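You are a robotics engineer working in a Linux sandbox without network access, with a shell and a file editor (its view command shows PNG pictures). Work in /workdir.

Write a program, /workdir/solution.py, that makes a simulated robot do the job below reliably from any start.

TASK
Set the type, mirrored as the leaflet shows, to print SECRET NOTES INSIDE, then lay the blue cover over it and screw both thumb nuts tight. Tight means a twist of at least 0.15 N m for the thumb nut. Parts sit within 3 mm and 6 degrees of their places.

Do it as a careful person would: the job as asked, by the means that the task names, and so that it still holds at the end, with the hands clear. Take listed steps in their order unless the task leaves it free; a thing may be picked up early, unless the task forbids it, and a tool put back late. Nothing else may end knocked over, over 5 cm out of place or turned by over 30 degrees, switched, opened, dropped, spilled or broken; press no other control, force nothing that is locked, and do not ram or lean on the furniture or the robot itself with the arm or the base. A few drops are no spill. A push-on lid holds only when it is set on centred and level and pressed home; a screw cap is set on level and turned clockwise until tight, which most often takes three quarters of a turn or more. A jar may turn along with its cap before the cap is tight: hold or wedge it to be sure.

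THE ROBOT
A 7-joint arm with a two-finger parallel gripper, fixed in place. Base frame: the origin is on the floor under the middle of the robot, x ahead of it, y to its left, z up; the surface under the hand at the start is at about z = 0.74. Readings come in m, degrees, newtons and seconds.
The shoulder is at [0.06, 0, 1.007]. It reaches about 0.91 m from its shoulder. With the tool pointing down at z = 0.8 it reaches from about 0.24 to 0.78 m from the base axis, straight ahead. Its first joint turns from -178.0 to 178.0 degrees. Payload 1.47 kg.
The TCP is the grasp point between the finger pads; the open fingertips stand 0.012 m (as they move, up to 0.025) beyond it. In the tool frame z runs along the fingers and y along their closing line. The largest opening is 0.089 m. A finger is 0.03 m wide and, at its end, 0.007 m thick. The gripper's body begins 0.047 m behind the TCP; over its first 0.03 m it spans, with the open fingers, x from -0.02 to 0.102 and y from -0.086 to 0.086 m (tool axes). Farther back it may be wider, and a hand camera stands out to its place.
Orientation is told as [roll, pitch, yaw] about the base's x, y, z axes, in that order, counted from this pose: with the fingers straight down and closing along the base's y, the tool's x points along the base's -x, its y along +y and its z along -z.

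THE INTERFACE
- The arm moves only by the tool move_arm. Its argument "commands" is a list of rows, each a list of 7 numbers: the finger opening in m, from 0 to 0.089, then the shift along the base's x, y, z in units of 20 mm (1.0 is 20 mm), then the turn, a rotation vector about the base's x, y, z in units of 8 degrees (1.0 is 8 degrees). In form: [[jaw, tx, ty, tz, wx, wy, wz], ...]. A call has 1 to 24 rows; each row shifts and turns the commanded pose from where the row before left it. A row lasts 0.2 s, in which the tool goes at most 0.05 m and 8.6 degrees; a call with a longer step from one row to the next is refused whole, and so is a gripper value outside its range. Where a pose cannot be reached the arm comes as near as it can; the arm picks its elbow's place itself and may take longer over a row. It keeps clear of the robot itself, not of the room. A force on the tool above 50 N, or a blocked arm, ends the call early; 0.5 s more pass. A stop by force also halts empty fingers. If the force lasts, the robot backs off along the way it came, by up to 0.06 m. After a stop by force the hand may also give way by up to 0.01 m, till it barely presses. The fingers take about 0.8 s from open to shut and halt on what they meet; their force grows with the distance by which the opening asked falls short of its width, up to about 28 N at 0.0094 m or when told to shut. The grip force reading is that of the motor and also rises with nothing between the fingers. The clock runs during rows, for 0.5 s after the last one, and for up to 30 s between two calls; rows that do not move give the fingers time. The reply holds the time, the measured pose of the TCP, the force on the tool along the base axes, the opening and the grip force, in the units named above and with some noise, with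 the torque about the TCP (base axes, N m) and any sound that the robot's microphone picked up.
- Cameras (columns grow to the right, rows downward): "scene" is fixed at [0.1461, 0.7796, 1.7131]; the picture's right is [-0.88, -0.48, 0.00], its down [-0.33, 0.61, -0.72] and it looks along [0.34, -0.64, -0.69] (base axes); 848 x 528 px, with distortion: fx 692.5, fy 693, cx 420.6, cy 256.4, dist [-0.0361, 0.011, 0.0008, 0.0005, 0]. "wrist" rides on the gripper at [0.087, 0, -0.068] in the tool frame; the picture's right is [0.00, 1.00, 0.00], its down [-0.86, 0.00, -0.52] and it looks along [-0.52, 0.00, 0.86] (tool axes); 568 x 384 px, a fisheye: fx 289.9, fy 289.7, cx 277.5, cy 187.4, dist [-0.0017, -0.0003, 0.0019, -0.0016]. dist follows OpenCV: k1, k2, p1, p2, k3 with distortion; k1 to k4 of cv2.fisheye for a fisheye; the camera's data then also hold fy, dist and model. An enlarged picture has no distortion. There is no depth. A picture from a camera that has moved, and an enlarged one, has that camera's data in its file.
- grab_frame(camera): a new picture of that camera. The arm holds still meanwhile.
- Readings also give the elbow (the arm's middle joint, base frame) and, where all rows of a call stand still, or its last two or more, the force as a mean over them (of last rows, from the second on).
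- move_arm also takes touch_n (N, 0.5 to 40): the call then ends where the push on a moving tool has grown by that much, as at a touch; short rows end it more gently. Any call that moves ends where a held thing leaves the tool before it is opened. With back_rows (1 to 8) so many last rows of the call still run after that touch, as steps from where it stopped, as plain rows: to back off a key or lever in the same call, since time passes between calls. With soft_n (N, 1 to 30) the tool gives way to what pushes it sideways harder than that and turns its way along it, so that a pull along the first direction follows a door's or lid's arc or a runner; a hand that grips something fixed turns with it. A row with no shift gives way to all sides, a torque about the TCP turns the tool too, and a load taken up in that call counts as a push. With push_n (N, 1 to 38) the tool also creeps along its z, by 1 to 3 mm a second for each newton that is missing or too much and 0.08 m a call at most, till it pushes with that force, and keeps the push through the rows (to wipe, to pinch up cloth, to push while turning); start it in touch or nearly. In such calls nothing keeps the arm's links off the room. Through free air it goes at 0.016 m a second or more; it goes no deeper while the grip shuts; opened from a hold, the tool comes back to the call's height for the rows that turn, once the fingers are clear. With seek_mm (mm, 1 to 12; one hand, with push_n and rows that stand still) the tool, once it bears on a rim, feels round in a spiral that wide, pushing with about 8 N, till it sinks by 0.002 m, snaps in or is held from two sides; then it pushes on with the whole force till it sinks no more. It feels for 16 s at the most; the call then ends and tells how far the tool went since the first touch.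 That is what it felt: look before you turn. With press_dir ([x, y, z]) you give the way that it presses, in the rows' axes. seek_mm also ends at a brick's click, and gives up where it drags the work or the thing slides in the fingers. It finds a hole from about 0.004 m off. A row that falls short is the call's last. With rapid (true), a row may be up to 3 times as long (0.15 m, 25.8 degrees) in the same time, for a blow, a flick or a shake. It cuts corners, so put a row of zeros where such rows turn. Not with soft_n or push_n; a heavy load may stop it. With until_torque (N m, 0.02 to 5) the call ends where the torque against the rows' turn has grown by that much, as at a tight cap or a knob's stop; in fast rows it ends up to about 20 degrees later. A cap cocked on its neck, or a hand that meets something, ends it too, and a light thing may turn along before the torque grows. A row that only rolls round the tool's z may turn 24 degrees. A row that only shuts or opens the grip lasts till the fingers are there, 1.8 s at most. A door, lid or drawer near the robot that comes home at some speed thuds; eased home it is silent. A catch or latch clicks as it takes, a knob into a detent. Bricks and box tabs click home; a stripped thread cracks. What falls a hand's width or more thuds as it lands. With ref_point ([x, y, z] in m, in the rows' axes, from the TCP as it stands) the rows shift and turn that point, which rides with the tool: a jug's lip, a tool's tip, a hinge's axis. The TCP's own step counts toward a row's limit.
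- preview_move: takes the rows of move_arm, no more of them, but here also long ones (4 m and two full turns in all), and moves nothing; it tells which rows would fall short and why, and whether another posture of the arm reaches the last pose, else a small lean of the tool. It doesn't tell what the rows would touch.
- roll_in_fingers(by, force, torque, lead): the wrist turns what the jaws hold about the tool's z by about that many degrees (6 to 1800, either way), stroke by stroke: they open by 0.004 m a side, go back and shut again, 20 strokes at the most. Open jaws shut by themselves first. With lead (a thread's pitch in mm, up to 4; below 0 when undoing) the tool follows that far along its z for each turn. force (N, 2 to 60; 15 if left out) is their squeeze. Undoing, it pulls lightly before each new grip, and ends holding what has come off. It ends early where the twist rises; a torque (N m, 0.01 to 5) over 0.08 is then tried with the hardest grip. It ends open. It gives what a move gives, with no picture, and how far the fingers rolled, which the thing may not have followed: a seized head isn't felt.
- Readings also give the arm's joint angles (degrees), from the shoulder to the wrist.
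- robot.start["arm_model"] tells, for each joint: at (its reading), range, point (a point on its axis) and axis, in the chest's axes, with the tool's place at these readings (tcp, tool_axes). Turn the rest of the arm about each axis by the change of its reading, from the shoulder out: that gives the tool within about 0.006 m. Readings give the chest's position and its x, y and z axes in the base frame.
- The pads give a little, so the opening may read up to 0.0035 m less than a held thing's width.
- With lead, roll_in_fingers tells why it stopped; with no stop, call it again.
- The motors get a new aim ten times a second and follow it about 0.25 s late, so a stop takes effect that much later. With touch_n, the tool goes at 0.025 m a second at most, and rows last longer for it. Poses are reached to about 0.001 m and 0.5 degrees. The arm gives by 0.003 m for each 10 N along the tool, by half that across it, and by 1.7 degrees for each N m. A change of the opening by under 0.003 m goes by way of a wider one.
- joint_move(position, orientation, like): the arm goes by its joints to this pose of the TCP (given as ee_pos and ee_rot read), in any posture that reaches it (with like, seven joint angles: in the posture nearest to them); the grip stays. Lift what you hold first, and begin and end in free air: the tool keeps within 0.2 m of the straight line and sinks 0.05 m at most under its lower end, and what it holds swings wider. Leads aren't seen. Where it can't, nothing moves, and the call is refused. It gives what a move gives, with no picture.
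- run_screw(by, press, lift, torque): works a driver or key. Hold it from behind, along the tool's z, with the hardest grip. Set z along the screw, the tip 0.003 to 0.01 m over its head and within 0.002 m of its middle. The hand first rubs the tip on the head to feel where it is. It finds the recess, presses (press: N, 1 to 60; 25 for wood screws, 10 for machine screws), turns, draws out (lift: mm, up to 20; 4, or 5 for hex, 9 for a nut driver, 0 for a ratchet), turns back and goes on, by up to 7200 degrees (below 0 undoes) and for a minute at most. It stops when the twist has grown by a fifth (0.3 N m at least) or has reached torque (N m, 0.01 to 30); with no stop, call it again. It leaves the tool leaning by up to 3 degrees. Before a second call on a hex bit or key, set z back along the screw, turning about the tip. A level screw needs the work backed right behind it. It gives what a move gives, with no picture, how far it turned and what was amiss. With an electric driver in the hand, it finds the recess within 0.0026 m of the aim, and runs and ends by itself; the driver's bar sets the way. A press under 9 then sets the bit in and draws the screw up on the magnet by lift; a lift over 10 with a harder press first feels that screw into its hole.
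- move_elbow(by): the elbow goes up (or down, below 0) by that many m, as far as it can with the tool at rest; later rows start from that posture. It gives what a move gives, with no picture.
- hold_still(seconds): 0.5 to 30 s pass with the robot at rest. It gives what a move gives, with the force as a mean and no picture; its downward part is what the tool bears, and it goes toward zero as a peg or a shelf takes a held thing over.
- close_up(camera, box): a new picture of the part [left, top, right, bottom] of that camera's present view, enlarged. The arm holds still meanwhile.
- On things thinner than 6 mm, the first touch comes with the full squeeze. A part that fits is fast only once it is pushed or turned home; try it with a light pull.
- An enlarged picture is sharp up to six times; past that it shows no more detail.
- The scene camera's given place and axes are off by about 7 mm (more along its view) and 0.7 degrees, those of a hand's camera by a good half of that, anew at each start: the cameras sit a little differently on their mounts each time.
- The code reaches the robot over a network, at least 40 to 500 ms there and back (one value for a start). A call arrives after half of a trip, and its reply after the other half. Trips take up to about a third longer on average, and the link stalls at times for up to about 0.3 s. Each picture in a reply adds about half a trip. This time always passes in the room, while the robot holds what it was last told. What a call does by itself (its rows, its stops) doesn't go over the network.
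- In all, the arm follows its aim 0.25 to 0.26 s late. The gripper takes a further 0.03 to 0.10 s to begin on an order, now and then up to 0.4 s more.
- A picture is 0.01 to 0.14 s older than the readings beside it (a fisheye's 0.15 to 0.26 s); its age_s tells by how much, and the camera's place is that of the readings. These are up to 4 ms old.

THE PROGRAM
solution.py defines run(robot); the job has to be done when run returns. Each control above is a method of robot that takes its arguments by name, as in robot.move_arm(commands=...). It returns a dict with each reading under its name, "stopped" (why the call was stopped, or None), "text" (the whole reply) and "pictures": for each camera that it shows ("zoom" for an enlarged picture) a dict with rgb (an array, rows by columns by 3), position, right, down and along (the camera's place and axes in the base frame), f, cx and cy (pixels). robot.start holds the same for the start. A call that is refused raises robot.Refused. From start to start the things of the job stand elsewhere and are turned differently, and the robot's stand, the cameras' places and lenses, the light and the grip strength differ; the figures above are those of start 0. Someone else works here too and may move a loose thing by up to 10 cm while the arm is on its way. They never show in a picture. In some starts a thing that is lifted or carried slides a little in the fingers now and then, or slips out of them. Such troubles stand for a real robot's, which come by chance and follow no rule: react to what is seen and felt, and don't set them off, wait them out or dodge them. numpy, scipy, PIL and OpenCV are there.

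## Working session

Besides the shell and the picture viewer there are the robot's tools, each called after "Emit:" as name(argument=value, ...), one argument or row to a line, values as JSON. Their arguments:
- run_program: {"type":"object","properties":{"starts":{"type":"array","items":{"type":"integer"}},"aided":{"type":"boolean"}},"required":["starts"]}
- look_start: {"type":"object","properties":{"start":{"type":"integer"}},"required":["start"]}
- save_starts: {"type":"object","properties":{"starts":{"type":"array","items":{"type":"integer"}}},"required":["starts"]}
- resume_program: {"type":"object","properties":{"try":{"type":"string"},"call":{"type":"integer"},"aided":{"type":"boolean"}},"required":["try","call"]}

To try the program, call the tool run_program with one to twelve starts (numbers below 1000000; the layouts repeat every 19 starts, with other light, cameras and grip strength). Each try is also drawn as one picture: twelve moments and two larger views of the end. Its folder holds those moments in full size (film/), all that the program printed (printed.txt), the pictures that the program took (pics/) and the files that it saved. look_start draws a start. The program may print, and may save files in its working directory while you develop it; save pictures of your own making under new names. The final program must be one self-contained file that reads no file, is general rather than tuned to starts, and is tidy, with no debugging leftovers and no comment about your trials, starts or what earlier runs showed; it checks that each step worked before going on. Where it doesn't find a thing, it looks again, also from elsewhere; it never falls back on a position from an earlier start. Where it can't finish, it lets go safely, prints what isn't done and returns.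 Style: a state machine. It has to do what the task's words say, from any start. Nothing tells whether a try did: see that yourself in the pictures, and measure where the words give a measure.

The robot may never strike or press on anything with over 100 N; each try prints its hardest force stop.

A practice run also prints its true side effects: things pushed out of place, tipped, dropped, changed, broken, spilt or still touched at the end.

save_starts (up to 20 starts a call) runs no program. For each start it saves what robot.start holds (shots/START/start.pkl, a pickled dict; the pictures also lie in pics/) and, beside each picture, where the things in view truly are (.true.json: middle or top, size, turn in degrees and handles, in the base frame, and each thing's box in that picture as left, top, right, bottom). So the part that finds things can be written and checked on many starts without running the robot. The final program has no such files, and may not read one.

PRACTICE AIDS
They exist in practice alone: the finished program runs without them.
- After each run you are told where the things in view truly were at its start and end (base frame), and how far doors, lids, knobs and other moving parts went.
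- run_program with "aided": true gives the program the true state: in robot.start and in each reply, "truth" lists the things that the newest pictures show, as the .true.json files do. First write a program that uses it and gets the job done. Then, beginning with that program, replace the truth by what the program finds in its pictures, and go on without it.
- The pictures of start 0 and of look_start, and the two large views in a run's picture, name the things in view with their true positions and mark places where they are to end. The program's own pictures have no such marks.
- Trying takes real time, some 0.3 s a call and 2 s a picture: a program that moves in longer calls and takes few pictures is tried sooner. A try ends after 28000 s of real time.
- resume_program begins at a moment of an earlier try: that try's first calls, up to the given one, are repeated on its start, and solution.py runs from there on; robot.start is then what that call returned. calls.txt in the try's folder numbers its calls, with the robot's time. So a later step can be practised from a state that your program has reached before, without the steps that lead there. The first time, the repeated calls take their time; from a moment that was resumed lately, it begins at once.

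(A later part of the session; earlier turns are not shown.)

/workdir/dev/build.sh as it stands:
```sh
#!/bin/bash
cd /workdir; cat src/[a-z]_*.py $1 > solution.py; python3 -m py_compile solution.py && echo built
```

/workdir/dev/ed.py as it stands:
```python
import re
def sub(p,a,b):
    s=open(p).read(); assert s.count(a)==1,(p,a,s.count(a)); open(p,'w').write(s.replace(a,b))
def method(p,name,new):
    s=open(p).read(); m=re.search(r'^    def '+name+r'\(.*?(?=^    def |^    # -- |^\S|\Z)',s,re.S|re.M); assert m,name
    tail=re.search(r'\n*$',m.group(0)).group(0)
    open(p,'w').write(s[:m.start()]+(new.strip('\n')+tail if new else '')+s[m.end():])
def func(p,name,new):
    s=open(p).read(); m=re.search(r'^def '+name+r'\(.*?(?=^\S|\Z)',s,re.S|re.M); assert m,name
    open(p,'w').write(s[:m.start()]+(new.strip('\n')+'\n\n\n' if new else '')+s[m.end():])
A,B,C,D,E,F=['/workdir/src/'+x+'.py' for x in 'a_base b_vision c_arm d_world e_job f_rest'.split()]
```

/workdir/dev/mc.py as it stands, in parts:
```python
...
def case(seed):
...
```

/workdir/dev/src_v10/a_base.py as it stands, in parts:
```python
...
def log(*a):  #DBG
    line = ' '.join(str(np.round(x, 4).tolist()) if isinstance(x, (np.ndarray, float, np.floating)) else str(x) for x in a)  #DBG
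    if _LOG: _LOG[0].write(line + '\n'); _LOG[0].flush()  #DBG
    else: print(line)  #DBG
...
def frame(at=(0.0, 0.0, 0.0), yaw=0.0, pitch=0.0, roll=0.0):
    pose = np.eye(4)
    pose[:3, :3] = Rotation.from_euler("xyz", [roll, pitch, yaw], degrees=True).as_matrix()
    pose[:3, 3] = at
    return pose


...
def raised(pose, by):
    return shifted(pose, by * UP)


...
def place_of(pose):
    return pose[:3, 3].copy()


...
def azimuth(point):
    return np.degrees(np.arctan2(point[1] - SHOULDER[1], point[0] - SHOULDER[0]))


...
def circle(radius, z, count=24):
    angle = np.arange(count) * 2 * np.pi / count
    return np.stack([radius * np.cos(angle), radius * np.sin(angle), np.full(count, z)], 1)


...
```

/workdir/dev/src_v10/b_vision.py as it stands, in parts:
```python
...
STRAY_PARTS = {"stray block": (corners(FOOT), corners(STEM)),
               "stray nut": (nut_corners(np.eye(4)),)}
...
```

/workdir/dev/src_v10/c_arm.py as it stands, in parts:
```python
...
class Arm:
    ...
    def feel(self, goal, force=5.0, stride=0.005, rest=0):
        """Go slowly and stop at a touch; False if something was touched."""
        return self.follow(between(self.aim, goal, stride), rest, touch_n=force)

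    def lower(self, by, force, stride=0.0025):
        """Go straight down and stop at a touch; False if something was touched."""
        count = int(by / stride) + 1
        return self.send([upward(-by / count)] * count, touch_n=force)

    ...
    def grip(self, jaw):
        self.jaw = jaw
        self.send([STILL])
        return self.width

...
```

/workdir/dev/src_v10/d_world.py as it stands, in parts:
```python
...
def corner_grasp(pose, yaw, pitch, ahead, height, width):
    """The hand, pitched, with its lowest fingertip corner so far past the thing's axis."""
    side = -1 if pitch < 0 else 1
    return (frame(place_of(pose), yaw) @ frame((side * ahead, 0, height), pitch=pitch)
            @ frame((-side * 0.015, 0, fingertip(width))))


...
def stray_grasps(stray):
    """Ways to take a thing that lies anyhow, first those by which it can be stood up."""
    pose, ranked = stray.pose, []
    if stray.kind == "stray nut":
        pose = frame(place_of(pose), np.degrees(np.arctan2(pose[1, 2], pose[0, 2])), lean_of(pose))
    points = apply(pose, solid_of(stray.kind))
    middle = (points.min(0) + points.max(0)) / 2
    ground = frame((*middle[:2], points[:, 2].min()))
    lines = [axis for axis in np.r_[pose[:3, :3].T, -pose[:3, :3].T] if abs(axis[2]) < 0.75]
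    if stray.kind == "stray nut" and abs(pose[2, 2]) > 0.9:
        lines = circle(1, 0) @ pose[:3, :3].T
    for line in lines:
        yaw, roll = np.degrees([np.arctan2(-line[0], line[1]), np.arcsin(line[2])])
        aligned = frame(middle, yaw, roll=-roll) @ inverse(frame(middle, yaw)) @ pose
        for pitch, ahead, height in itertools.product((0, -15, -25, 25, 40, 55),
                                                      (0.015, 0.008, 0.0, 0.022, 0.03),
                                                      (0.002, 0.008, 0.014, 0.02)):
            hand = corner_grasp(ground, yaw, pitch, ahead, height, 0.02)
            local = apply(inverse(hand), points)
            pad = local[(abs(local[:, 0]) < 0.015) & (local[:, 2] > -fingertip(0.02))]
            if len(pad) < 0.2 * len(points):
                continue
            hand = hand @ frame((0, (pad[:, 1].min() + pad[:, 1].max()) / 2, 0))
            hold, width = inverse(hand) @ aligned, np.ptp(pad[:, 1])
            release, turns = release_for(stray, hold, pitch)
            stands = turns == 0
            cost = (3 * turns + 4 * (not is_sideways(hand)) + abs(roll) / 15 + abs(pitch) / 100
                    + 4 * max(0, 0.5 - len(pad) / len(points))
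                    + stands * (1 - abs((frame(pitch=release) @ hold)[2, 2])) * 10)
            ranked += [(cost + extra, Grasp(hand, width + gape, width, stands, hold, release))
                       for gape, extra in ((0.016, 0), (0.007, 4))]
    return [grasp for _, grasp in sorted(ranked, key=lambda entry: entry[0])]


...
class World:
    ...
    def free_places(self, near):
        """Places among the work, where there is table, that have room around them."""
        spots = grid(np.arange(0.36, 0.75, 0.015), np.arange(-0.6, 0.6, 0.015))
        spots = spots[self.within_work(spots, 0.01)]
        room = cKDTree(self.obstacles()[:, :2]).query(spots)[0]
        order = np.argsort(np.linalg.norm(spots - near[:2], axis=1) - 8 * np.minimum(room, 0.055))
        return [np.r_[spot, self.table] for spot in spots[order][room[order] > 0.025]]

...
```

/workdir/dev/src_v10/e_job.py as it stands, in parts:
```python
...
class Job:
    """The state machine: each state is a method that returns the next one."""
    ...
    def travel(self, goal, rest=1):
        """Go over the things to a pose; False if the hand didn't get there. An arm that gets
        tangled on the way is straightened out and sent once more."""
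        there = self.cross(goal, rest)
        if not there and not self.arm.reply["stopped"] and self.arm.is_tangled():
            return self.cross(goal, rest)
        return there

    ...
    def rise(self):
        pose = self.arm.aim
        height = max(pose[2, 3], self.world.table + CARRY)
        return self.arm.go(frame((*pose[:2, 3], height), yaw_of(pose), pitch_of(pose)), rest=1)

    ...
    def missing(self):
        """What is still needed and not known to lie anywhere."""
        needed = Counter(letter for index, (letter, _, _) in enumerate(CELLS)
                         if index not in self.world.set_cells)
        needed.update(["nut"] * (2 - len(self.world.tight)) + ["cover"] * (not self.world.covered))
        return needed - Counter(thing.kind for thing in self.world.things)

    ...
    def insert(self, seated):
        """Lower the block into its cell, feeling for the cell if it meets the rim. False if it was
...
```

```bash
cd /workdir && python3 - <<'EOF'
import sys; sys.path.insert(0,'dev')
from ed import *
sub(D,'''    """Ways to take a thing that lies anyhow, first those by which it can be stood up."""
    pose, ranked = stray.pose, []
''','''    """Ways to take a thing that lies anyhow, first those by which it can be stood up, and last
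    those askew, for narrow places, at which the fingers turn it as they shut."""
    pose, skews, ranked = stray.pose, (0, 15, -15), []
''')
sub(D,'''        lines = circle(1, 0) @ pose[:3, :3].T
    for line in lines:
''','''        lines, skews = circle(1, 0) @ pose[:3, :3].T, [0]
    for line, skew in itertools.product(lines, skews):
''')
sub(D,"aligned = frame(middle, yaw, roll=-roll) @","aligned = frame(middle, yaw + skew, roll=-roll) @")
sub(D,"hand = corner_grasp(ground, yaw, pitch, ahead, height, 0.02)","hand = corner_grasp(ground, yaw + skew, pitch, ahead, height, 0.02)")
sub(D,"+ 4 * max(0, 0.5 - len(pad) / len(points))\n","+ 4 * max(0, 0.5 - len(pad) / len(points)) + abs(skew)\n")
EOF
python3 dev/s88.py 2>&1 | cut -c1-200 | grep -E "^\(|^    0.00"
python3 - <<'EOF'
import sys; sys.path.insert(0,'dev')
from mc import *
for s in [28, 100, 137, 161, 233]: print(case(s))
EOF
```

```text
(214, 216, 218) stray block 0.9902760522545225 [0.6393 0.0014 0.7492] [ 0.19  0.98 -0.04]
    0.003 None
    0.0005 (array([0.6466, 0.017 , 0.7762]), -176, -25, np.float64(0.05222524431165375), np.float64(0.03622524431165375))
(564, 566, 568) stray block 0.9920641766264447 [0.6396 0.0014 0.7485] [ 0.19  0.98 -0.02]
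    0.003 None
    0.0005 (array([0.6469, 0.017 , 0.7757]), -176, -25, np.float64(0.05207784088196812), np.float64(0.036077840881968117))
(649, 651, 653) stray block 0.9924316962989378 [0.6396 0.0013 0.7485] [ 0.19  0.98 -0.01]
    0.003 None
    0.0005 (array([0.6468, 0.0169, 0.7758]), -176, -25, np.float64(0.051993284242648326), np.float64(0.035993284242648325))
(716, 718, 720) stray block 0.9918833805421751 [0.6397 0.0013 0.7485] [ 0.19  0.98 -0.01]
    0.003 None
    0.0005 (array([0.647 , 0.0168, 0.7757]), -176, -25, np.float64(0.0520372456624431), np.float64(0.0360372456624431))
('side', 'gap', 0.0005, 28, 5.986738920211792)
('side', 'gap', 0.003, 100, 3.324782133102417)
('side', 'gap', 0.003, 137, 2.8533010482788086)
('side', 'gap', 0.003, 161, 2.292579174041748)
('side', 'gap', 0.0005, 233, 4.434391260147095)
```

```bash
cd /workdir && cat > dev/x18.py <<'EOF'

# dev: tip the first block over on purpose, take it askew the first time, stop after two blocks
_run=run
_sg=stray_grasps
_state=dict(tipped=False,skew=True)
def stray_grasps(stray):
    gs=_sg(stray)
    if _state['skew']: gs=[g for g in gs if abs(g.hand[:3,1]@stray.pose[:3,:3]).max()<0.98]
    return gs
def run(robot):
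    sb,pk,tk=Job.set_block,Job.park,Job.take
    def set_block(self):
        if not _state['tipped']:
            _state['tipped']=True
            w=self.world; spot=w.free_places(place_of(w.plate)+[0.05,0.15,0])[0]
            hand=frame(spot+[0,0,0.035],azimuth(spot)+180,45)
            self.travel(raised(hand,0.06)); self.arm.feel(hand,3.0); self.arm.grip(0.05)
            return self.dropped
        if len(self.world.set_cells)==2: print("two set; strays left:",[t.kind for t in self.world.things if t.kind in STRAY_PARTS],"missing",dict(self.missing())); self.arm.lower(0.002,3.0); self.arm.grip(0.04); self.rise(); raise SystemExit
        return sb(self)
    def take(self):
        if self.target.kind in STRAY_PARTS: log("SKEW",_state['skew']); _state['skew']=False
        return tk(self)
    Job.set_block,Job.take=set_block,take
    try: _run(robot)
    except SystemExit: pass
EOF
sh dev/build.sh dev/x18.py
```

```text
built
```

Emit:
run_program(
  starts=[88,96,85,90],
)

```text
start 88: the program ran to its end; ended at 332 s after 216 calls; force stops 0; side effects: none; picture: runs/050_start88/film.png
truly, at the start (base frame, m): type block middle [0.804, 0.069, 0.756], turned -161.0 degrees; type block middle [0.603, -0.211, 0.756], turned 116.0 degrees; type block middle [0.542, 0.365, 0.756], turned 148.0 degrees; type block middle [0.696, -0.242, 0.756], turned 40.0 degrees; type block middle [0.37, -0.097, 0.756], turned 7.0 degrees; type block middle [0.686, 0.257, 0.756], turned 47.0 degrees; type block middle [0.478, -0.006, 0.756], turned -44.0 degrees; type block middle [0.536, -0.291, 0.756], turned -86.0 degrees; type block middle [0.408, 0.134, 0.756], turned -35.0 degrees; type block middle [0.466, 0.065, 0.756], turned -57.0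 degrees; type block middle [0.792, -0.195, 0.756], turned -166.0 degrees; type block middle [0.701, 0.145, 0.756], turned 149.0 degrees; type block middle [0.733, -0.182, 0.756], turned -82.0 degrees; type block middle [0.81, 0.138, 0.756], turned 80.0 degrees; type block middle [0.669, 0.208, 0.756], turned 81.0 degrees; type block middle [0.42, 0.007, 0.756], turned 143.0 degrees
truly, at the end (base frame, m): type block middle [0.607, -0.075, 0.764], turned -90.0 degrees; type block middle [0.603, -0.211, 0.756], turned 116.0 degrees; type block middle [0.542, 0.365, 0.756], turned 146.0 degrees; type block middle [0.696, -0.242, 0.756], turned 40.0 degrees; type block middle [0.37, -0.097, 0.756], turned 7.0 degrees; type block middle [0.686, 0.257, 0.756], turned 47.0 degrees; type block middle [0.478, -0.006, 0.756], turned -44.0 degrees; type block middle [0.408, 0.134, 0.756], turned -35.0 degrees; type block middle [0.607, -0.053, 0.764], turned -90.0 degrees; type block middle [0.701, 0.145, 0.756], turned 149.0 degrees; type block middle [0.81, 0.138, 0.756], turned 80.0 degrees; type block middle [0.669, 0.208, 0.756], turned 81.0 degrees; type block middle [0.42, 0.007, 0.756], turned 143.0 degrees; type block middle [0.604, 0.142, 0.756], turned 133.0 degrees; slotted cover middle [0.712, -0.02, 0.754], turned -90.0 degrees; thumb nut middle [0.488, 0.261, 0.746], turned 34.0 degrees
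two set; strays left: [] missing {'C': 1}

start 96: the program ran to its end; ended at 270 s after 159 calls; force stops 0; side effects: none; picture: runs/050_start96/film.png
truly, at the start (base frame, m): type block middle [0.404, 0.146, 0.756], turned 100.0 degrees; type block middle [0.438, -0.154, 0.756], turned -156.0 degrees; type block middle [0.759, 0.241, 0.756], turned 105.0 degrees; type block middle [0.548, -0.144, 0.756], turned -85.0 degrees; type block middle [0.594, -0.118, 0.756], turned -54.0 degrees; type block middle [0.543, 0.409, 0.756], turned -39.0 degrees; type block middle [0.377, -0.135, 0.756], turned -151.0 degrees; type block middle [0.655, -0.111, 0.756], turned -17.0 degrees; type block middle [0.496, 0.365, 0.756], turned -31.0 degrees; type block middle [0.768, 0.297, 0.756], turned -72.0 degrees; type block middle [0.766, -0.167, 0.756], turned 56.0 degrees; type block middle [0.402, -0.072, 0.756], turned -94.0 degrees; type block middle [0.741, -0.088, 0.756], turned 2.0 degrees; type block middle [0.433, 0.251, 0.756], turned -111.0 degrees; type block middle [0.65, 0.432, 0.756], turned -128.0 degrees; type block middle [0.429, 0.194, 0.756], turned 41.0 degrees
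truly, at the end (base frame, m): type block middle [0.586, 0.358, 0.756], turned 124.0 degrees; type block middle [0.438, -0.154, 0.756], turned -156.0 degrees; type block middle [0.615, 0.254, 0.756], turned -155.0 degrees; type block middle [0.548, -0.144, 0.756], turned -85.0 degrees; type block middle [0.594, -0.118, 0.756], turned -54.0 degrees; type block middle [0.543, 0.409, 0.756], turned -39.0 degrees; type block middle [0.377, -0.135, 0.756], turned -151.0 degrees; type block middle [0.655, -0.111, 0.756], turned -17.0 degrees; type block middle [0.496, 0.365, 0.756], turned -31.0 degrees; type block middle [0.768, 0.297, 0.756], turned -72.0 degrees; type block middle [0.766, -0.167, 0.756], turned 56.0 degrees; type block middle [0.402, -0.072, 0.756], turned -94.0 degrees; type block middle [0.741, -0.088, 0.756], turned 2.0 degrees; type block middle [0.607, 0.025, 0.764], turned -90.0 degrees; type block middle [0.65, 0.432, 0.756], turned -128.0 degrees; type block middle [0.429, 0.194, 0.756], turned 41.0 degrees
two set; strays left: [] missing {'C': 1}

start 85: the program ran to its end; ended at 350 s after 230 calls; force stops 0; side effects: none; picture: runs/050_start85/film.png
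truly, at the start (base frame, m): type block middle [0.44, 0.144, 0.756], turned -179.0 degrees; type block middle [0.564, -0.304, 0.756], turned -111.0 degrees; type block middle [0.339, 0.032, 0.756], turned 28.0 degrees; type block middle [0.592, -0.373, 0.756], turned -173.0 degrees; type block middle [0.391, -0.054, 0.756], turned -20.0 degrees; type block middle [0.418, 0.093, 0.756], turned 60.0 degrees; type block middle [0.416, 0.034, 0.756], turned 53.0 degrees; type block middle [0.733, -0.275, 0.756], turned 25.0 degrees; type block middle [0.638, 0.303, 0.756], turned -173.0 degrees; type block middle [0.452, 0.265, 0.756], turned -42.0 degrees; type block middle [0.424, -0.162, 0.756], turned -21.0 degrees; type block middle [0.541, 0.11, 0.756], turned -58.0 degrees; type block middle [0.456, -0.267, 0.756], turned -52.0 degrees; type block middle [0.66, 0.256, 0.756], turned 139.0 degrees; type block middle [0.507, 0.289, 0.756], turned 76.0 degrees; type block middle [0.669, 0.081, 0.756], turned 105.0 degrees
truly, at the end (base frame, m): type block middle [0.481, 0.15, 0.756], turned 19.0 degrees; type block middle [0.557, -0.103, 0.764], turned -90.0 degrees; type block middle [0.34, 0.031, 0.756], turned 29.0 degrees; type block middle [0.391, -0.054, 0.756], turned -20.0 degrees; type block middle [0.418, 0.093, 0.756], turned 60.0 degrees; type block middle [0.416, 0.034, 0.756], turned 53.0 degrees; type block middle [0.733, -0.275, 0.756], turned 25.0 degrees; type block middle [0.638, 0.303, 0.756], turned -173.0 degrees; type block middle [0.452, 0.265, 0.756], turned -42.0 degrees; type block middle [0.424, -0.162, 0.756], turned -21.0 degrees; type block middle [0.541, 0.11, 0.756], turned -58.0 degrees; type block middle [0.456, -0.267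, 0.756], turned -52.0 degrees; type block middle [0.557, -0.125, 0.764], turned -90.0 degrees; type block middle [0.507, 0.289, 0.756], turned 76.0 degrees; type block middle [0.669, 0.081, 0.756], turned 105.0 degrees; type block middle [0.747, 0.077, 0.756], turned -76.0 degrees
two set; strays left: [] missing {'C': 1}

start 90: the program ran to its end; ended at 309 s after 191 calls; force stops 0; side effects: none; picture: runs/050_start90/film.png
truly, at the start (base frame, m): type block middle [0.544, -0.319, 0.756], turned 42.0 degrees; type block middle [0.519, -0.365, 0.756], turned 26.0 degrees; type block middle [0.449, 0.022, 0.756], turned 36.0 degrees; type block middle [0.673, -0.371, 0.756], turned -127.0 degrees; type block middle [0.735, -0.431, 0.756], turned -33.0 degrees; type block middle [0.679, 0.14, 0.756], turned -159.0 degrees; type block middle [0.562, -0.448, 0.756], turned -89.0 degrees; type block middle [0.435, -0.256, 0.756], turned -175.0 degrees; type block middle [0.81, -0.061, 0.756], turned -177.0 degrees; type block middle [0.481, -0.048, 0.756], turned -173.0 degrees; type block middle [0.533, -0.275, 0.756], turned 71.0 degrees; type block middle [0.797, 0.041, 0.756], turned -78.0 degrees; type block middle [0.63, -0.271, 0.756], turned 60.0 degrees; type block middle [0.726, 0.167, 0.756], turned 90.0 degrees; type block middle [0.497, 0.037, 0.756], turned -86.0 degrees; type block middle [0.411, -0.111, 0.756], turned 52.0 degrees
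truly, at the end (base frame, m): type block middle [0.607, -0.175, 0.764], turned -90.0 degrees; type block middle [0.519, -0.365, 0.756], turned 26.0 degrees; type block middle [0.449, 0.023, 0.756], turned 37.0 degrees; type block middle [0.673, -0.371, 0.756], turned -127.0 degrees; type block middle [0.735, -0.431, 0.756], turned -33.0 degrees; type block middle [0.679, 0.14, 0.756], turned -159.0 degrees; type block middle [0.562, -0.448, 0.756], turned -89.0 degrees; type block middle [0.435, -0.256, 0.756], turned -175.0 degrees; type block middle [0.81, -0.061, 0.756], turned -177.0 degrees; type block middle [0.607, -0.153, 0.764], turned -89.0 degrees; type block middle [0.614, 0.109, 0.756], turned -79.0 degrees; type block middle [0.797, 0.041, 0.756], turned -78.0 degrees; type block middle [0.63, -0.271, 0.756], turned 60.0 degrees; type block middle [0.726, 0.167, 0.756], turned 90.0 degrees; type block middle [0.497, 0.037, 0.756], turned -86.0 degrees; type block middle [0.411, -0.111, 0.756], turned 52.0 degrees
two set; strays left: [] missing {'C': 1}
```

```bash
cd /workdir && for s in 88 96 85 90; do echo == $s; grep -A12 "^SKEW True" runs/050_start$s/log.txt | grep -E "SKEW|grasp|STATE|parking" | cut -c1-130; grep -A12 "^SKEW True" runs/050_start$s/log.txt | grep -o " w 0\.[0-9]*" | tr -d '\n'; echo; grep -c ^SKEW runs/050_start$s/log.txt; done; python3 dev/final.py /workdir/solution.py; grep -nE "DBG|log\(|open\(|truth|time\." solution.py; rm -rf dev/src_v11; cp -r src dev/src_v11; diff runs/049_start85/solution.py solution.py
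```

```text
== 88
SKEW True
grasp [0.5958, 0.2095, 0.7659] 126.7591 -0.0 False 0 0.036 0.052
STATE look_around 180 ('stray block', [0.6105, 0.2148, 0.7485], -158)
 w 0.0521 w 0.0521 w 0.0521 w 0.0521 w 0.0001 w 0.0525 w 0.0525 w 0.089 w 0.089
3
== 96
SKEW True
grasp [0.6078, 0.2575, 0.769] 2.7832 -15.0 True 66 0.0287 0.0447
STATE park 163 ('stray block', [0.6296, 0.2619, 0.7486], -162)
parking [0.5963, 0.3445, 0.7669] 271.7204 66.0 10.3799
 w 0.0442 w 0.0442 w 0.0442 w 0.0442 w 0.0231 w 0.0231 w 0.0231 w 0.0231 w 0.0373
1
== 85
SKEW True
grasp [0.6095, 0.1342, 0.7663] 118.9711 -0.0 False 0 0.0359 0.0519
STATE park 161 ('stray block', [0.6249, 0.1374, 0.7485], -166)
parking [0.6132, 0.1336, 0.7677] 135.0957 -0.0 90.0
 w 0.052 w 0.052 w 0.0352 w 0.0352 w 0.0352 w 0.0352 w 0.0489 w 0.0489 w 0.0489
3
== 90
SKEW True
grasp [0.6597, 0.0457, 0.7661] 109.7345 -0.0 False 0 0.0362 0.0522
STATE park 161 ('stray block', [0.6755, 0.0462, 0.7485], 5)
parking [0.6622, 0.0443, 0.768] 270.0814 -0.0 90.0
 w 0.0523 w 0.0523 w 0.0523 w 0.0523 w 0.0315 w 0.0315 w 0.0315 w 0.0315 w 0.0455
2
2183 lines; over 100: 0
undefined set()
1126,1127c1126,1128
<     """Ways to take a thing that lies anyhow, first those by which it can be stood up."""
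<     pose, ranked = stray.pose, []
---
>     """Ways to take a thing that lies anyhow, first those by which it can be stood up, and last
>     those askew, for narrow places, at which the fingers turn it as they shut."""
>     pose, skews, ranked = stray.pose, (0, 15, -15), []
1135,1136c1136,1137
<         lines = circle(1, 0) @ pose[:3, :3].T
<     for line in lines:
---
>         lines, skews = circle(1, 0) @ pose[:3, :3].T, [0]
>     for line, skew in itertools.product(lines, skews):
1138c1139
<         aligned = frame(middle, yaw, roll=-roll) @ inverse(frame(middle, yaw)) @ pose
---
>         aligned = frame(middle, yaw + skew, roll=-roll) @ inverse(frame(middle, yaw)) @ pose
1142c1143
<             hand = corner_grasp(ground, yaw, pitch, ahead, height, 0.02)
---
>             hand = corner_grasp(ground, yaw + skew, pitch, ahead, height, 0.02)
1152c1153
<                     + 4 * max(0, 0.5 - len(pad) / len(points))
---
>                     + 4 * max(0, 0.5 - len(pad) / len(points)) + abs(skew)
```

Emit:
run_program(
  starts=[97,98,99,100,101,102,103,104,105,106,107,108],
)

```text
start 97: the program ran to its end; ended at 1254 s after 719 calls; force stops 0; side effects: none; picture: runs/051_start97/film.png
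truly, at the start (base frame, m): type block middle [0.435, -0.256, 0.756], turned -33.0 degrees; type block middle [0.745, 0.042, 0.756], turned 71.0 degrees; type block middle [0.362, 0.422, 0.756], turned -45.0 degrees; type block middle [0.383, 0.039, 0.756], turned 155.0 degrees; type block middle [0.744, -0.01, 0.756], turned -126.0 degrees; type block middle [0.51, 0.283, 0.756], turned -49.0 degrees; type block middle [0.718, -0.11, 0.756], turned -131.0 degrees; type block middle [0.689, -0.21, 0.756], turned 9.0 degrees; type block middle [0.405, 0.181, 0.756], turned 130.0 degrees; type block middle [0.382, 0.278, 0.756], turned 163.0 degrees; type block middle [0.548, -0.091, 0.756], turned 88.0 degrees; type block middle [0.591, 0.236, 0.756], turned -61.0 degrees; type block middle [0.353, 0.088, 0.756], turned 165.0 degrees; type block middle [0.631, 0.439, 0.756], turned -58.0 degrees; type block middle [0.733, 0.25, 0.756], turned -171.0 degrees; type block middle [0.356, 0.215, 0.756], turned -3.0 degrees
truly, at the end (base frame, m): type block middle [0.518, 0.123, 0.764], turned -90.0 degrees; type block middle [0.518, 0.101, 0.764], turned -90.0 degrees; type block middle [0.555, 0.068, 0.764], turned -90.0 degrees; type block middle [0.555, 0.09, 0.764], turned -90.0 degrees; type block middle [0.555, 0.112, 0.764], turned -90.0 degrees; type block middle [0.518, 0.079, 0.764], turned -90.0 degrees; type block middle [0.481, 0.047, 0.764], turned 90.0 degrees; type block middle [0.518, 0.057, 0.764], turned -90.0 degrees; type block middle [0.555, 0.135, 0.764], turned -90.0 degrees; type block middle [0.555, 0.047, 0.764], turned -90.0 degrees; type block middle [0.555, 0.025, 0.764], turned -90.0 degrees; type block middle [0.481, 0.024,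 0.764], turned 90.0 degrees; type block middle [0.518, 0.035, 0.764], turned -90.0 degrees; type block middle [0.481, 0.068, 0.764], turned -90.0 degrees; type block middle [0.481, 0.091, 0.764], turned -90.0 degrees; type block middle [0.481, 0.112, 0.764], turned -90.0 degrees
The type is set, the cover lies on it and both thumb nuts are tight.

start 98: the program ran to its end; ended at 1240 s after 723 calls; force stops 0; side effects: none; picture: runs/051_start98/film.png
truly, at the start (base frame, m): type block middle [0.53, 0.241, 0.756], turned -5.0 degrees; type block middle [0.71, -0.163, 0.756], turned 35.0 degrees; type block middle [0.485, 0.348, 0.756], turned -139.0 degrees; type block middle [0.441, -0.095, 0.756], turned 77.0 degrees; type block middle [0.532, -0.136, 0.756], turned -67.0 degrees; type block middle [0.621, 0.231, 0.756], turned 129.0 degrees; type block middle [0.397, 0.047, 0.756], turned -88.0 degrees; type block middle [0.539, -0.199, 0.756], turned 49.0 degrees; type block middle [0.682, 0.313, 0.756], turned -89.0 degrees; type block middle [0.716, -0.064, 0.756], turned -36.0 degrees; type block middle [0.606, -0.209, 0.756], turned -15.0 degrees; type block middle [0.484, 0.259, 0.756], turned -21.0 degrees; type block middle [0.383, 0.092, 0.756], turned 85.0 degrees; type block middle [0.392, 0.185, 0.756], turned 151.0 degrees; type block middle [0.734, 0.271, 0.756], turned 139.0 degrees; type block middle [0.594, 0.419, 0.756], turned -147.0 degrees
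truly, at the end (base frame, m): type block middle [0.554, 0.024, 0.764], turned -90.0 degrees; type block middle [0.517, 0.102, 0.764], turned -90.0 degrees; type block middle [0.554, 0.069, 0.764], turned -90.0 degrees; type block middle [0.554, 0.09, 0.764], turned -90.0 degrees; type block middle [0.554, 0.046, 0.764], turned -90.0 degrees; type block middle [0.554, 0.134, 0.764], turned -90.0 degrees; type block middle [0.517, 0.036, 0.764], turned 90.0 degrees; type block middle [0.517, 0.057, 0.764], turned -90.0 degrees; type block middle [0.517, 0.079, 0.764], turned -90.0 degrees; type block middle [0.554, 0.112, 0.764], turned -90.0 degrees; type block middle [0.48, 0.069, 0.764], turned -90.0 degrees; type block middle [0.48, 0.024, 0.764], turned 90.0 degrees; type block middle [0.48, 0.046, 0.764], turned -90.0 degrees; type block middle [0.517, 0.123, 0.764], turned -90.0 degrees; type block middle [0.48, 0.09, 0.764], turned -90.0 degrees; type block middle [0.48, 0.112, 0.764], turned -90.0 degrees
The type is set, the cover lies on it and both thumb nuts are tight.

start 99: the program ran to its end; ended at 1089 s after 667 calls; force stops 0; side effects: none; picture: runs/051_start99/film.png
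truly, at the start (base frame, m): type block middle [0.521, 0.106, 0.756], turned -166.0 degrees; type block middle [0.355, -0.271, 0.756], turned 32.0 degrees; type block middle [0.366, 0.202, 0.756], turned 131.0 degrees; type block middle [0.428, -0.407, 0.756], turned -26.0 degrees; type block middle [0.505, -0.26, 0.756], turned 60.0 degrees; type block middle [0.428, 0.026, 0.756], turned 44.0 degrees; type block middle [0.737, -0.304, 0.756], turned -5.0 degrees; type block middle [0.606, -0.236, 0.756], turned -10.0 degrees; type block middle [0.634, 0.114, 0.756], turned 157.0 degrees; type block middle [0.488, 0.284, 0.756], turned -65.0 degrees; type block middle [0.575, -0.429, 0.756], turned -63.0 degrees; type block middle [0.417, -0.102, 0.756], turned 17.0 degrees; type block middle [0.651, -0.33, 0.756], turned 132.0 degrees; type block middle [0.419, -0.047, 0.756], turned 115.0 degrees; type block middle [0.528, 0.222, 0.756], turned -84.0 degrees; type block middle [0.646, 0.214, 0.756], turned -17.0 degrees
truly, at the end (base frame, m): type block middle [0.519, -0.027, 0.764], turned -91.0 degrees; type block middle [0.519, -0.049, 0.764], turned -91.0 degrees; type block middle [0.555, -0.083, 0.764], turned -91.0 degrees; type block middle [0.556, -0.061, 0.764], turned -91.0 degrees; type block middle [0.555, -0.105, 0.764], turned -91.0 degrees; type block middle [0.556, -0.017, 0.764], turned -91.0 degrees; type block middle [0.481, -0.104, 0.764], turned 89.0 degrees; type block middle [0.518, -0.093, 0.764], turned 89.0 degrees; type block middle [0.519, -0.071, 0.764], turned -90.0 degrees; type block middle [0.482, -0.016, 0.764], turned -91.0 degrees; type block middle [0.481, -0.082, 0.764], turned -91.0 degrees; type block middle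 [0.481, -0.126, 0.764], turned -91.0 degrees; type block middle [0.518, -0.115, 0.764], turned -91.0 degrees; type block middle [0.555, -0.126, 0.764], turned -91.0 degrees; type block middle [0.482, -0.06, 0.764], turned 89.0 degrees; type block middle [0.482, -0.038, 0.764], turned -91.0 degrees
The type is set, the cover lies on it and both thumb nuts are tight.

start 100: the program ran to its end; ended at 1124 s after 658 calls; force stops 0; side effects: none; picture: runs/051_start100/film.png
truly, at the start (base frame, m): type block middle [0.553, -0.228, 0.756], turned -62.0 degrees; type block middle [0.542, -0.317, 0.756], turned 148.0 degrees; type block middle [0.662, 0.287, 0.756], turned 176.0 degrees; type block middle [0.474, -0.19, 0.756], turned -160.0 degrees; type block middle [0.49, -0.356, 0.756], turned -19.0 degrees; type block middle [0.418, -0.052, 0.756], turned -164.0 degrees; type block middle [0.64, -0.305, 0.756], turned 48.0 degrees; type block middle [0.317, -0.012, 0.756], turned -153.0 degrees; type block middle [0.424, 0.171, 0.756], turned 121.0 degrees; type block middle [0.574, 0.152, 0.756], turned 117.0 degrees; type block middle [0.324, -0.111, 0.756], turned -81.0 degrees; type block middle [0.74, -0.177, 0.756], turned 98.0 degrees; type block middle [0.318, -0.184, 0.756], turned -177.0 degrees; type block middle [0.417, 0.018, 0.756], turned -57.0 degrees; type block middle [0.492, 0.197, 0.756], turned -13.0 degrees; type block middle [0.683, 0.212, 0.756], turned 42.0 degrees
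truly, at the end (base frame, m): type block middle [0.517, 0.025, 0.764], turned -90.0 degrees; type block middle [0.554, 0.013, 0.764], turned -90.0 degrees; type block middle [0.553, -0.03, 0.764], turned -90.0 degrees; type block middle [0.553, -0.009, 0.764], turned -90.0 degrees; type block middle [0.48, 0.036, 0.764], turned -91.0 degrees; type block middle [0.553, 0.035, 0.764], turned -91.0 degrees; type block middle [0.479, -0.052, 0.764], turned -90.0 degrees; type block middle [0.516, -0.041, 0.764], turned 90.0 degrees; type block middle [0.516, -0.019, 0.764], turned -91.0 degrees; type block middle [0.553, -0.053, 0.764], turned -90.0 degrees; type block middle [0.479, -0.03, 0.764], turned -90.0 degrees; type block middle [0.479, -0.008, 0.764], turned -90.0 degrees; type block middle [0.516, -0.063, 0.764], turned 90.0 degrees; type block middle [0.553, -0.075, 0.764], turned -91.0 degrees; type block middle [0.479, -0.074, 0.764], turned 90.0 degrees; type block middle [0.48, 0.014, 0.764], turned -91.0 degrees
The type is set, the cover lies on it and both thumb nuts are tight.

start 101: the program ran to its end; ended at 1165 s after 736 calls; force stops 0; side effects: none; picture: runs/051_start101/film.png
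truly, at the start (base frame, m): type block middle [0.415, -0.115, 0.756], turned -106.0 degrees; type block middle [0.356, -0.138, 0.756], turned 117.0 degrees; type block middle [0.479, 0.192, 0.756], turned -133.0 degrees; type block middle [0.584, -0.428, 0.756], turned 123.0 degrees; type block middle [0.653, -0.456, 0.756], turned -167.0 degrees; type block middle [0.538, 0.073, 0.756], turned 44.0 degrees; type block middle [0.429, -0.43, 0.756], turned -61.0 degrees; type block middle [0.747, -0.277, 0.756], turned 106.0 degrees; type block middle [0.667, 0.191, 0.756], turned 80.0 degrees; type block middle [0.492, 0.042, 0.756], turned -142.0 degrees; type block middle [0.441, -0.338, 0.756], turned 2.0 degrees; type block middle [0.367, 0.082, 0.756], turned 84.0 degrees; type block middle [0.581, -0.363, 0.756], turned -14.0 degrees; type block middle [0.626, 0.112, 0.756], turned -51.0 degrees; type block middle [0.399, 0.259, 0.756], turned 90.0 degrees; type block middle [0.426, -0.159, 0.756], turned 111.0 degrees
truly, at the end (base frame, m): type block middle [0.604, -0.175, 0.764], turned -88.0 degrees; type block middle [0.602, -0.087, 0.764], turned -88.0 degrees; type block middle [0.603, -0.132, 0.764], turned -88.0 degrees; type block middle [0.602, -0.11, 0.764], turned -89.0 degrees; type block middle [0.527, -0.067, 0.764], turned -88.0 degrees; type block middle [0.601, -0.066, 0.764], turned -88.0 degrees; type block middle [0.529, -0.155, 0.764], turned 92.0 degrees; type block middle [0.566, -0.143, 0.764], turned -88.0 degrees; type block middle [0.566, -0.121, 0.764], turned -88.0 degrees; type block middle [0.603, -0.153, 0.764], turned -88.0 degrees; type block middle [0.529, -0.134, 0.764], turned -88.0 degrees; type block middle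 [0.53, -0.178, 0.764], turned -88.0 degrees; type block middle [0.567, -0.165, 0.764], turned 92.0 degrees; type block middle [0.564, -0.077, 0.764], turned -88.0 degrees; type block middle [0.528, -0.111, 0.764], turned -88.0 degrees; type block middle [0.528, -0.09, 0.764], turned -88.0 degrees
The type is set, the cover lies on it and both thumb nuts are tight.

start 102: the program ran to its end; ended at 1154 s after 738 calls; force stops 0; side effects: none; picture: runs/051_start102/film.png
truly, at the start (base frame, m): type block middle [0.739, -0.204, 0.756], turned -78.0 degrees; type block middle [0.406, 0.029, 0.756], turned 26.0 degrees; type block middle [0.524, 0.236, 0.756], turned 99.0 degrees; type block middle [0.675, -0.268, 0.756], turned 147.0 degrees; type block middle [0.756, -0.1, 0.756], turned -15.0 degrees; type block middle [0.631, 0.39, 0.756], turned -14.0 degrees; type block middle [0.475, 0.151, 0.756], turned -21.0 degrees; type block middle [0.788, -0.159, 0.756], turned -160.0 degrees; type block middle [0.629, 0.316, 0.756], turned -162.0 degrees; type block middle [0.58, 0.266, 0.756], turned -20.0 degrees; type block middle [0.45, 0.083, 0.756], turned -19.0 degrees; type block middle [0.577, 0.476, 0.756], turned 60.0 degrees; type block middle [0.504, -0.164, 0.756], turned -5.0 degrees; type block middle [0.444, 0.244, 0.756], turned -8.0 degrees; type block middle [0.523, 0.474, 0.756], turned -23.0 degrees; type block middle [0.629, 0.232, 0.756], turned -98.0 degrees
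truly, at the end (base frame, m): type block middle [0.527, 0.068, 0.764], turned -90.0 degrees; type block middle [0.6, 0.045, 0.764], turned -91.0 degrees; type block middle [0.601, 0.067, 0.764], turned -91.0 degrees; type block middle [0.601, 0.089, 0.764], turned -91.0 degrees; type block middle [0.564, 0.1, 0.764], turned -90.0 degrees; type block middle [0.564, 0.079, 0.764], turned -90.0 degrees; type block middle [0.563, 0.034, 0.764], turned 90.0 degrees; type block middle [0.563, 0.056, 0.764], turned -91.0 degrees; type block middle [0.601, 0.133, 0.764], turned -91.0 degrees; type block middle [0.601, 0.111, 0.764], turned -90.0 degrees; type block middle [0.6, 0.023, 0.764], turned -91.0 degrees; type block middle [0.527, 0.09, 0.764], turned 90.0 degrees; type block middle [0.526, 0.046, 0.764], turned 90.0 degrees; type block middle [0.564, 0.122, 0.764], turned -90.0 degrees; type block middle [0.526, 0.024, 0.764], turned 89.0 degrees; type block middle [0.527, 0.112, 0.764], turned -90.0 degrees
The type is set, the cover lies on it and both thumb nuts are tight.

start 103: the program ran to its end; ended at 1199 s after 756 calls; force stops 0; side effects: none; picture: runs/051_start103/film.png
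truly, at the start (base frame, m): type block middle [0.576, -0.263, 0.756], turned -92.0 degrees; type block middle [0.386, 0.02, 0.756], turned 41.0 degrees; type block middle [0.531, -0.184, 0.756], turned 66.0 degrees; type block middle [0.698, -0.184, 0.756], turned -22.0 degrees; type block middle [0.429, -0.161, 0.756], turned 75.0 degrees; type block middle [0.492, 0.167, 0.756], turned -99.0 degrees; type block middle [0.484, -0.046, 0.756], turned -73.0 degrees; type block middle [0.552, -0.306, 0.756], turned 147.0 degrees; type block middle [0.772, 0.221, 0.756], turned 81.0 degrees; type block middle [0.657, -0.253, 0.756], turned -79.0 degrees; type block middle [0.483, -0.183, 0.756], turned -58.0 degrees; type block middle [0.615, 0.267, 0.756], turned -39.0 degrees; type block middle [0.762, -0.191, 0.756], turned 59.0 degrees; type block middle [0.621, 0.136, 0.756], turned -9.0 degrees; type block middle [0.69, 0.271, 0.756], turned 150.0 degrees; type block middle [0.497, 0.255, 0.756], turned 131.0 degrees
truly, at the end (base frame, m): type block middle [0.528, -0.033, 0.764], turned -90.0 degrees; type block middle [0.602, 0.011, 0.764], turned -90.0 degrees; type block middle [0.602, -0.033, 0.764], turned -90.0 degrees; type block middle [0.602, -0.011, 0.764], turned -90.0 degrees; type block middle [0.565, 0.0, 0.764], turned -90.0 degrees; type block middle [0.602, 0.033, 0.764], turned -90.0 degrees; type block middle [0.566, -0.066, 0.764], turned -90.0 degrees; type block middle [0.565, -0.044, 0.764], turned -90.0 degrees; type block middle [0.565, -0.022, 0.764], turned -90.0 degrees; type block middle [0.528, 0.033, 0.764], turned -90.0 degrees; type block middle [0.565, 0.022, 0.764], turned -90.0 degrees; type block middle [0.528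, -0.012, 0.764], turned 90.0 degrees; type block middle [0.529, -0.056, 0.764], turned -90.0 degrees; type block middle [0.603, -0.077, 0.764], turned -90.0 degrees; type block middle [0.529, -0.077, 0.764], turned -90.0 degrees; type block middle [0.528, 0.011, 0.764], turned -90.0 degrees
The type is set, the cover lies on it and both thumb nuts are tight.

start 104: the program ran to its end; ended at 1178 s after 757 calls; force stops 0; side effects: none; picture: runs/051_start104/film.png
truly, at the start (base frame, m): type block middle [0.44, 0.144, 0.756], turned -179.0 degrees; type block middle [0.564, -0.304, 0.756], turned -111.0 degrees; type block middle [0.339, 0.032, 0.756], turned 28.0 degrees; type block middle [0.592, -0.373, 0.756], turned -173.0 degrees; type block middle [0.391, -0.054, 0.756], turned -20.0 degrees; type block middle [0.418, 0.093, 0.756], turned 60.0 degrees; type block middle [0.416, 0.034, 0.756], turned 53.0 degrees; type block middle [0.733, -0.275, 0.756], turned 25.0 degrees; type block middle [0.638, 0.303, 0.756], turned -173.0 degrees; type block middle [0.452, 0.265, 0.756], turned -42.0 degrees; type block middle [0.424, -0.162, 0.756], turned -21.0 degrees; type block middle [0.541, 0.11, 0.756], turned -58.0 degrees; type block middle [0.456, -0.267, 0.756], turned -52.0 degrees; type block middle [0.66, 0.256, 0.756], turned 139.0 degrees; type block middle [0.507, 0.289, 0.756], turned 76.0 degrees; type block middle [0.669, 0.081, 0.756], turned 105.0 degrees
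truly, at the end (base frame, m): type block middle [0.552, -0.125, 0.764], turned -90.0 degrees; type block middle [0.552, -0.037, 0.764], turned -90.0 degrees; type block middle [0.552, -0.081, 0.764], turned -91.0 degrees; type block middle [0.552, -0.059, 0.764], turned -90.0 degrees; type block middle [0.552, -0.103, 0.764], turned -90.0 degrees; type block middle [0.552, -0.015, 0.764], turned -90.0 degrees; type block middle [0.515, -0.114, 0.764], turned -90.0 degrees; type block middle [0.515, -0.092, 0.764], turned 90.0 degrees; type block middle [0.515, -0.07, 0.764], turned -90.0 degrees; type block middle [0.478, -0.015, 0.764], turned -90.0 degrees; type block middle [0.478, -0.081, 0.764], turned -89.0 degrees; type block middle [0.478, -0.125, 0.764], turned 90.0 degrees; type block middle [0.479, -0.103, 0.764], turned 90.0 degrees; type block middle [0.515, -0.026, 0.764], turned -90.0 degrees; type block middle [0.478, -0.059, 0.764], turned -91.0 degrees; type block middle [0.479, -0.037, 0.764], turned -90.0 degrees
The type is set, the cover lies on it and both thumb nuts are tight.

start 105: the program ran to its end; ended at 1165 s after 732 calls; force stops 0; side effects: none; picture: runs/051_start105/film.png
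truly, at the start (base frame, m): type block middle [0.452, -0.295, 0.756], turned -61.0 degrees; type block middle [0.414, 0.019, 0.756], turned -153.0 degrees; type block middle [0.585, 0.243, 0.756], turned -127.0 degrees; type block middle [0.577, -0.07, 0.756], turned -175.0 degrees; type block middle [0.499, -0.121, 0.756], turned 11.0 degrees; type block middle [0.582, 0.375, 0.756], turned 44.0 degrees; type block middle [0.672, -0.254, 0.756], turned 140.0 degrees; type block middle [0.431, 0.082, 0.756], turned -51.0 degrees; type block middle [0.365, 0.248, 0.756], turned -172.0 degrees; type block middle [0.621, 0.444, 0.756], turned 75.0 degrees; type block middle [0.498, -0.203, 0.756], turned 85.0 degrees; type block middle [0.522, 0.228, 0.756], turned 53.0 degrees; type block middle [0.427, 0.185, 0.756], turned -34.0 degrees; type block middle [0.721, 0.378, 0.756], turned 131.0 degrees; type block middle [0.439, 0.337, 0.756], turned -140.0 degrees; type block middle [0.39, 0.45, 0.756], turned 119.0 degrees
truly, at the end (base frame, m): type block middle [0.514, 0.12, 0.764], turned -89.0 degrees; type block middle [0.552, 0.044, 0.764], turned -89.0 degrees; type block middle [0.552, 0.066, 0.764], turned -89.0 degrees; type block middle [0.551, 0.088, 0.764], turned -89.0 degrees; type block middle [0.551, 0.11, 0.764], turned -89.0 degrees; type block middle [0.515, 0.076, 0.764], turned -90.0 degrees; type block middle [0.478, 0.043, 0.764], turned -89.0 degrees; type block middle [0.515, 0.054, 0.764], turned -89.0 degrees; type block middle [0.551, 0.132, 0.764], turned -89.0 degrees; type block middle [0.477, 0.131, 0.764], turned -89.0 degrees; type block middle [0.553, 0.022, 0.764], turned -89.0 degrees; type block middle [0.479, 0.021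, 0.764], turned -89.0 degrees; type block middle [0.516, 0.033, 0.764], turned 91.0 degrees; type block middle [0.478, 0.065, 0.764], turned -89.0 degrees; type block middle [0.477, 0.087, 0.764], turned -89.0 degrees; type block middle [0.477, 0.109, 0.764], turned -89.0 degrees
The type is set, the cover lies on it and both thumb nuts are tight.

start 106: the program ran to its end; ended at 1305 s after 855 calls; force stops 0; side effects: none; picture: runs/051_start106/film.png
truly, at the start (base frame, m): type block middle [0.734, -0.233, 0.756], turned 121.0 degrees; type block middle [0.738, -0.133, 0.756], turned -120.0 degrees; type block middle [0.506, 0.178, 0.756], turned -147.0 degrees; type block middle [0.465, -0.262, 0.756], turned 160.0 degrees; type block middle [0.796, 0.144, 0.756], turned -75.0 degrees; type block middle [0.609, 0.31, 0.756], turned -2.0 degrees; type block middle [0.533, -0.169, 0.756], turned 128.0 degrees; type block middle [0.621, -0.182, 0.756], turned 74.0 degrees; type block middle [0.409, 0.049, 0.756], turned -62.0 degrees; type block middle [0.402, 0.322, 0.756], turned -165.0 degrees; type block middle [0.383, -0.09, 0.756], turned 75.0 degrees; type block middle [0.517, 0.263, 0.756], turned -37.0 degrees; type block middle [0.475, 0.086, 0.756], turned -12.0 degrees; type block middle [0.459, 0.375, 0.756], turned -66.0 degrees; type block middle [0.625, 0.399, 0.756], turned 40.0 degrees; type block middle [0.458, 0.162, 0.756], turned -160.0 degrees
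truly, at the end (base frame, m): type block middle [0.57, 0.073, 0.764], turned -90.0 degrees; type block middle [0.606, -0.004, 0.764], turned -90.0 degrees; type block middle [0.606, 0.018, 0.764], turned -91.0 degrees; type block middle [0.606, 0.04, 0.764], turned -91.0 degrees; type block middle [0.533, 0.085, 0.764], turned -90.0 degrees; type block middle [0.569, 0.029, 0.764], turned -91.0 degrees; type block middle [0.532, -0.003, 0.764], turned -90.0 degrees; type block middle [0.569, 0.007, 0.764], turned -91.0 degrees; type block middle [0.607, 0.084, 0.764], turned -90.0 degrees; type block middle [0.569, 0.051, 0.764], turned -90.0 degrees; type block middle [0.532, 0.019, 0.764], turned -90.0 degrees; type block middle [0.532, -0.025, 0.764], turned 89.0 degrees; type block middle [0.569, -0.015, 0.764], turned 89.0 degrees; type block middle [0.606, -0.026, 0.764], turned -91.0 degrees; type block middle [0.532, 0.041, 0.764], turned 90.0 degrees; type block middle [0.532, 0.063, 0.764], turned -90.0 degrees
The type is set, the cover lies on it and both thumb nuts are tight.

start 107: the program ran to its end; ended at 1076 s after 698 calls; force stops 0; side effects: none; picture: runs/051_start107/film.png
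truly, at the start (base frame, m): type block middle [0.804, 0.069, 0.756], turned -161.0 degrees; type block middle [0.603, -0.211, 0.756], turned 116.0 degrees; type block middle [0.542, 0.365, 0.756], turned 148.0 degrees; type block middle [0.696, -0.242, 0.756], turned 40.0 degrees; type block middle [0.37, -0.097, 0.756], turned 7.0 degrees; type block middle [0.686, 0.257, 0.756], turned 47.0 degrees; type block middle [0.478, -0.006, 0.756], turned -44.0 degrees; type block middle [0.536, -0.291, 0.756], turned -86.0 degrees; type block middle [0.408, 0.134, 0.756], turned -35.0 degrees; type block middle [0.466, 0.065, 0.756], turned -57.0 degrees; type block middle [0.792, -0.195, 0.756], turned -166.0 degrees; type block middle [0.701, 0.145, 0.756], turned 149.0 degrees; type block middle [0.733, -0.182, 0.756], turned -82.0 degrees; type block middle [0.81, 0.138, 0.756], turned 80.0 degrees; type block middle [0.669, 0.208, 0.756], turned 81.0 degrees; type block middle [0.42, 0.007, 0.756], turned 143.0 degrees
truly, at the end (base frame, m): type block middle [0.606, -0.076, 0.764], turned -91.0 degrees; type block middle [0.569, 0.001, 0.764], turned -90.0 degrees; type block middle [0.606, -0.032, 0.764], turned -90.0 degrees; type block middle [0.606, -0.01, 0.764], turned -91.0 degrees; type block middle [0.532, 0.034, 0.764], turned -91.0 degrees; type block middle [0.569, -0.021, 0.764], turned -90.0 degrees; type block middle [0.569, -0.065, 0.764], turned 90.0 degrees; type block middle [0.569, -0.043, 0.764], turned 89.0 degrees; type block middle [0.606, 0.034, 0.764], turned -91.0 degrees; type block middle [0.606, -0.054, 0.764], turned -91.0 degrees; type block middle [0.569, 0.023, 0.764], turned -91.0 degrees; type block middle [0.532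, -0.076, 0.764], turned -90.0 degrees; type block middle [0.532, -0.053, 0.764], turned 90.0 degrees; type block middle [0.532, -0.032, 0.764], turned -90.0 degrees; type block middle [0.532, -0.01, 0.764], turned -90.0 degrees; type block middle [0.532, 0.012, 0.764], turned -90.0 degrees
The type is set, the cover lies on it and both thumb nuts are tight.

start 108: the program ran to its end; ended at 1460 s after 913 calls; force stops 0; side effects: none; picture: runs/051_start108/film.png
truly, at the start (base frame, m): type block middle [0.396, 0.161, 0.756], turned 170.0 degrees; type block middle [0.359, -0.07, 0.756], turned 135.0 degrees; type block middle [0.621, 0.234, 0.756], turned -142.0 degrees; type block middle [0.431, -0.144, 0.756], turned -174.0 degrees; type block middle [0.381, 0.034, 0.756], turned -155.0 degrees; type block middle [0.524, 0.327, 0.756], turned 87.0 degrees; type block middle [0.428, -0.268, 0.756], turned 110.0 degrees; type block middle [0.617, -0.122, 0.756], turned 82.0 degrees; type block middle [0.566, 0.396, 0.756], turned 83.0 degrees; type block middle [0.68, -0.161, 0.756], turned 4.0 degrees; type block middle [0.411, -0.091, 0.756], turned -74.0 degrees; type block middle [0.473, 0.27, 0.756], turned -21.0 degrees; type block middle [0.65, -0.256, 0.756], turned -128.0 degrees; type block middle [0.595, 0.31, 0.756], turned 172.0 degrees; type block middle [0.474, 0.465, 0.756], turned 170.0 degrees; type block middle [0.43, 0.058, 0.756], turned -175.0 degrees
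truly, at the end (base frame, m): type block middle [0.552, 0.024, 0.764], turned -89.0 degrees; type block middle [0.551, 0.112, 0.764], turned -89.0 degrees; type block middle [0.552, 0.068, 0.764], turned -89.0 degrees; type block middle [0.551, 0.09, 0.764], turned -89.0 degrees; type block middle [0.552, 0.046, 0.764], turned -89.0 degrees; type block middle [0.551, 0.134, 0.764], turned -89.0 degrees; type block middle [0.516, 0.035, 0.764], turned -89.0 degrees; type block middle [0.515, 0.057, 0.764], turned -89.0 degrees; type block middle [0.515, 0.079, 0.764], turned -89.0 degrees; type block middle [0.514, 0.101, 0.764], turned -89.0 degrees; type block middle [0.514, 0.123, 0.764], turned -89.0 degrees; type block middle [0.479, 0.023, 0.764], turned 91.0 degrees; type block middle [0.479, 0.045, 0.764], turned 91.0 degrees; type block middle [0.478, 0.067, 0.764], turned -89.0 degrees; type block middle [0.478, 0.089, 0.764], turned -89.0 degrees; type block middle [0.477, 0.111, 0.764], turned -89.0 degrees
The type is set, the cover lies on it and both thumb nuts are tight.
```

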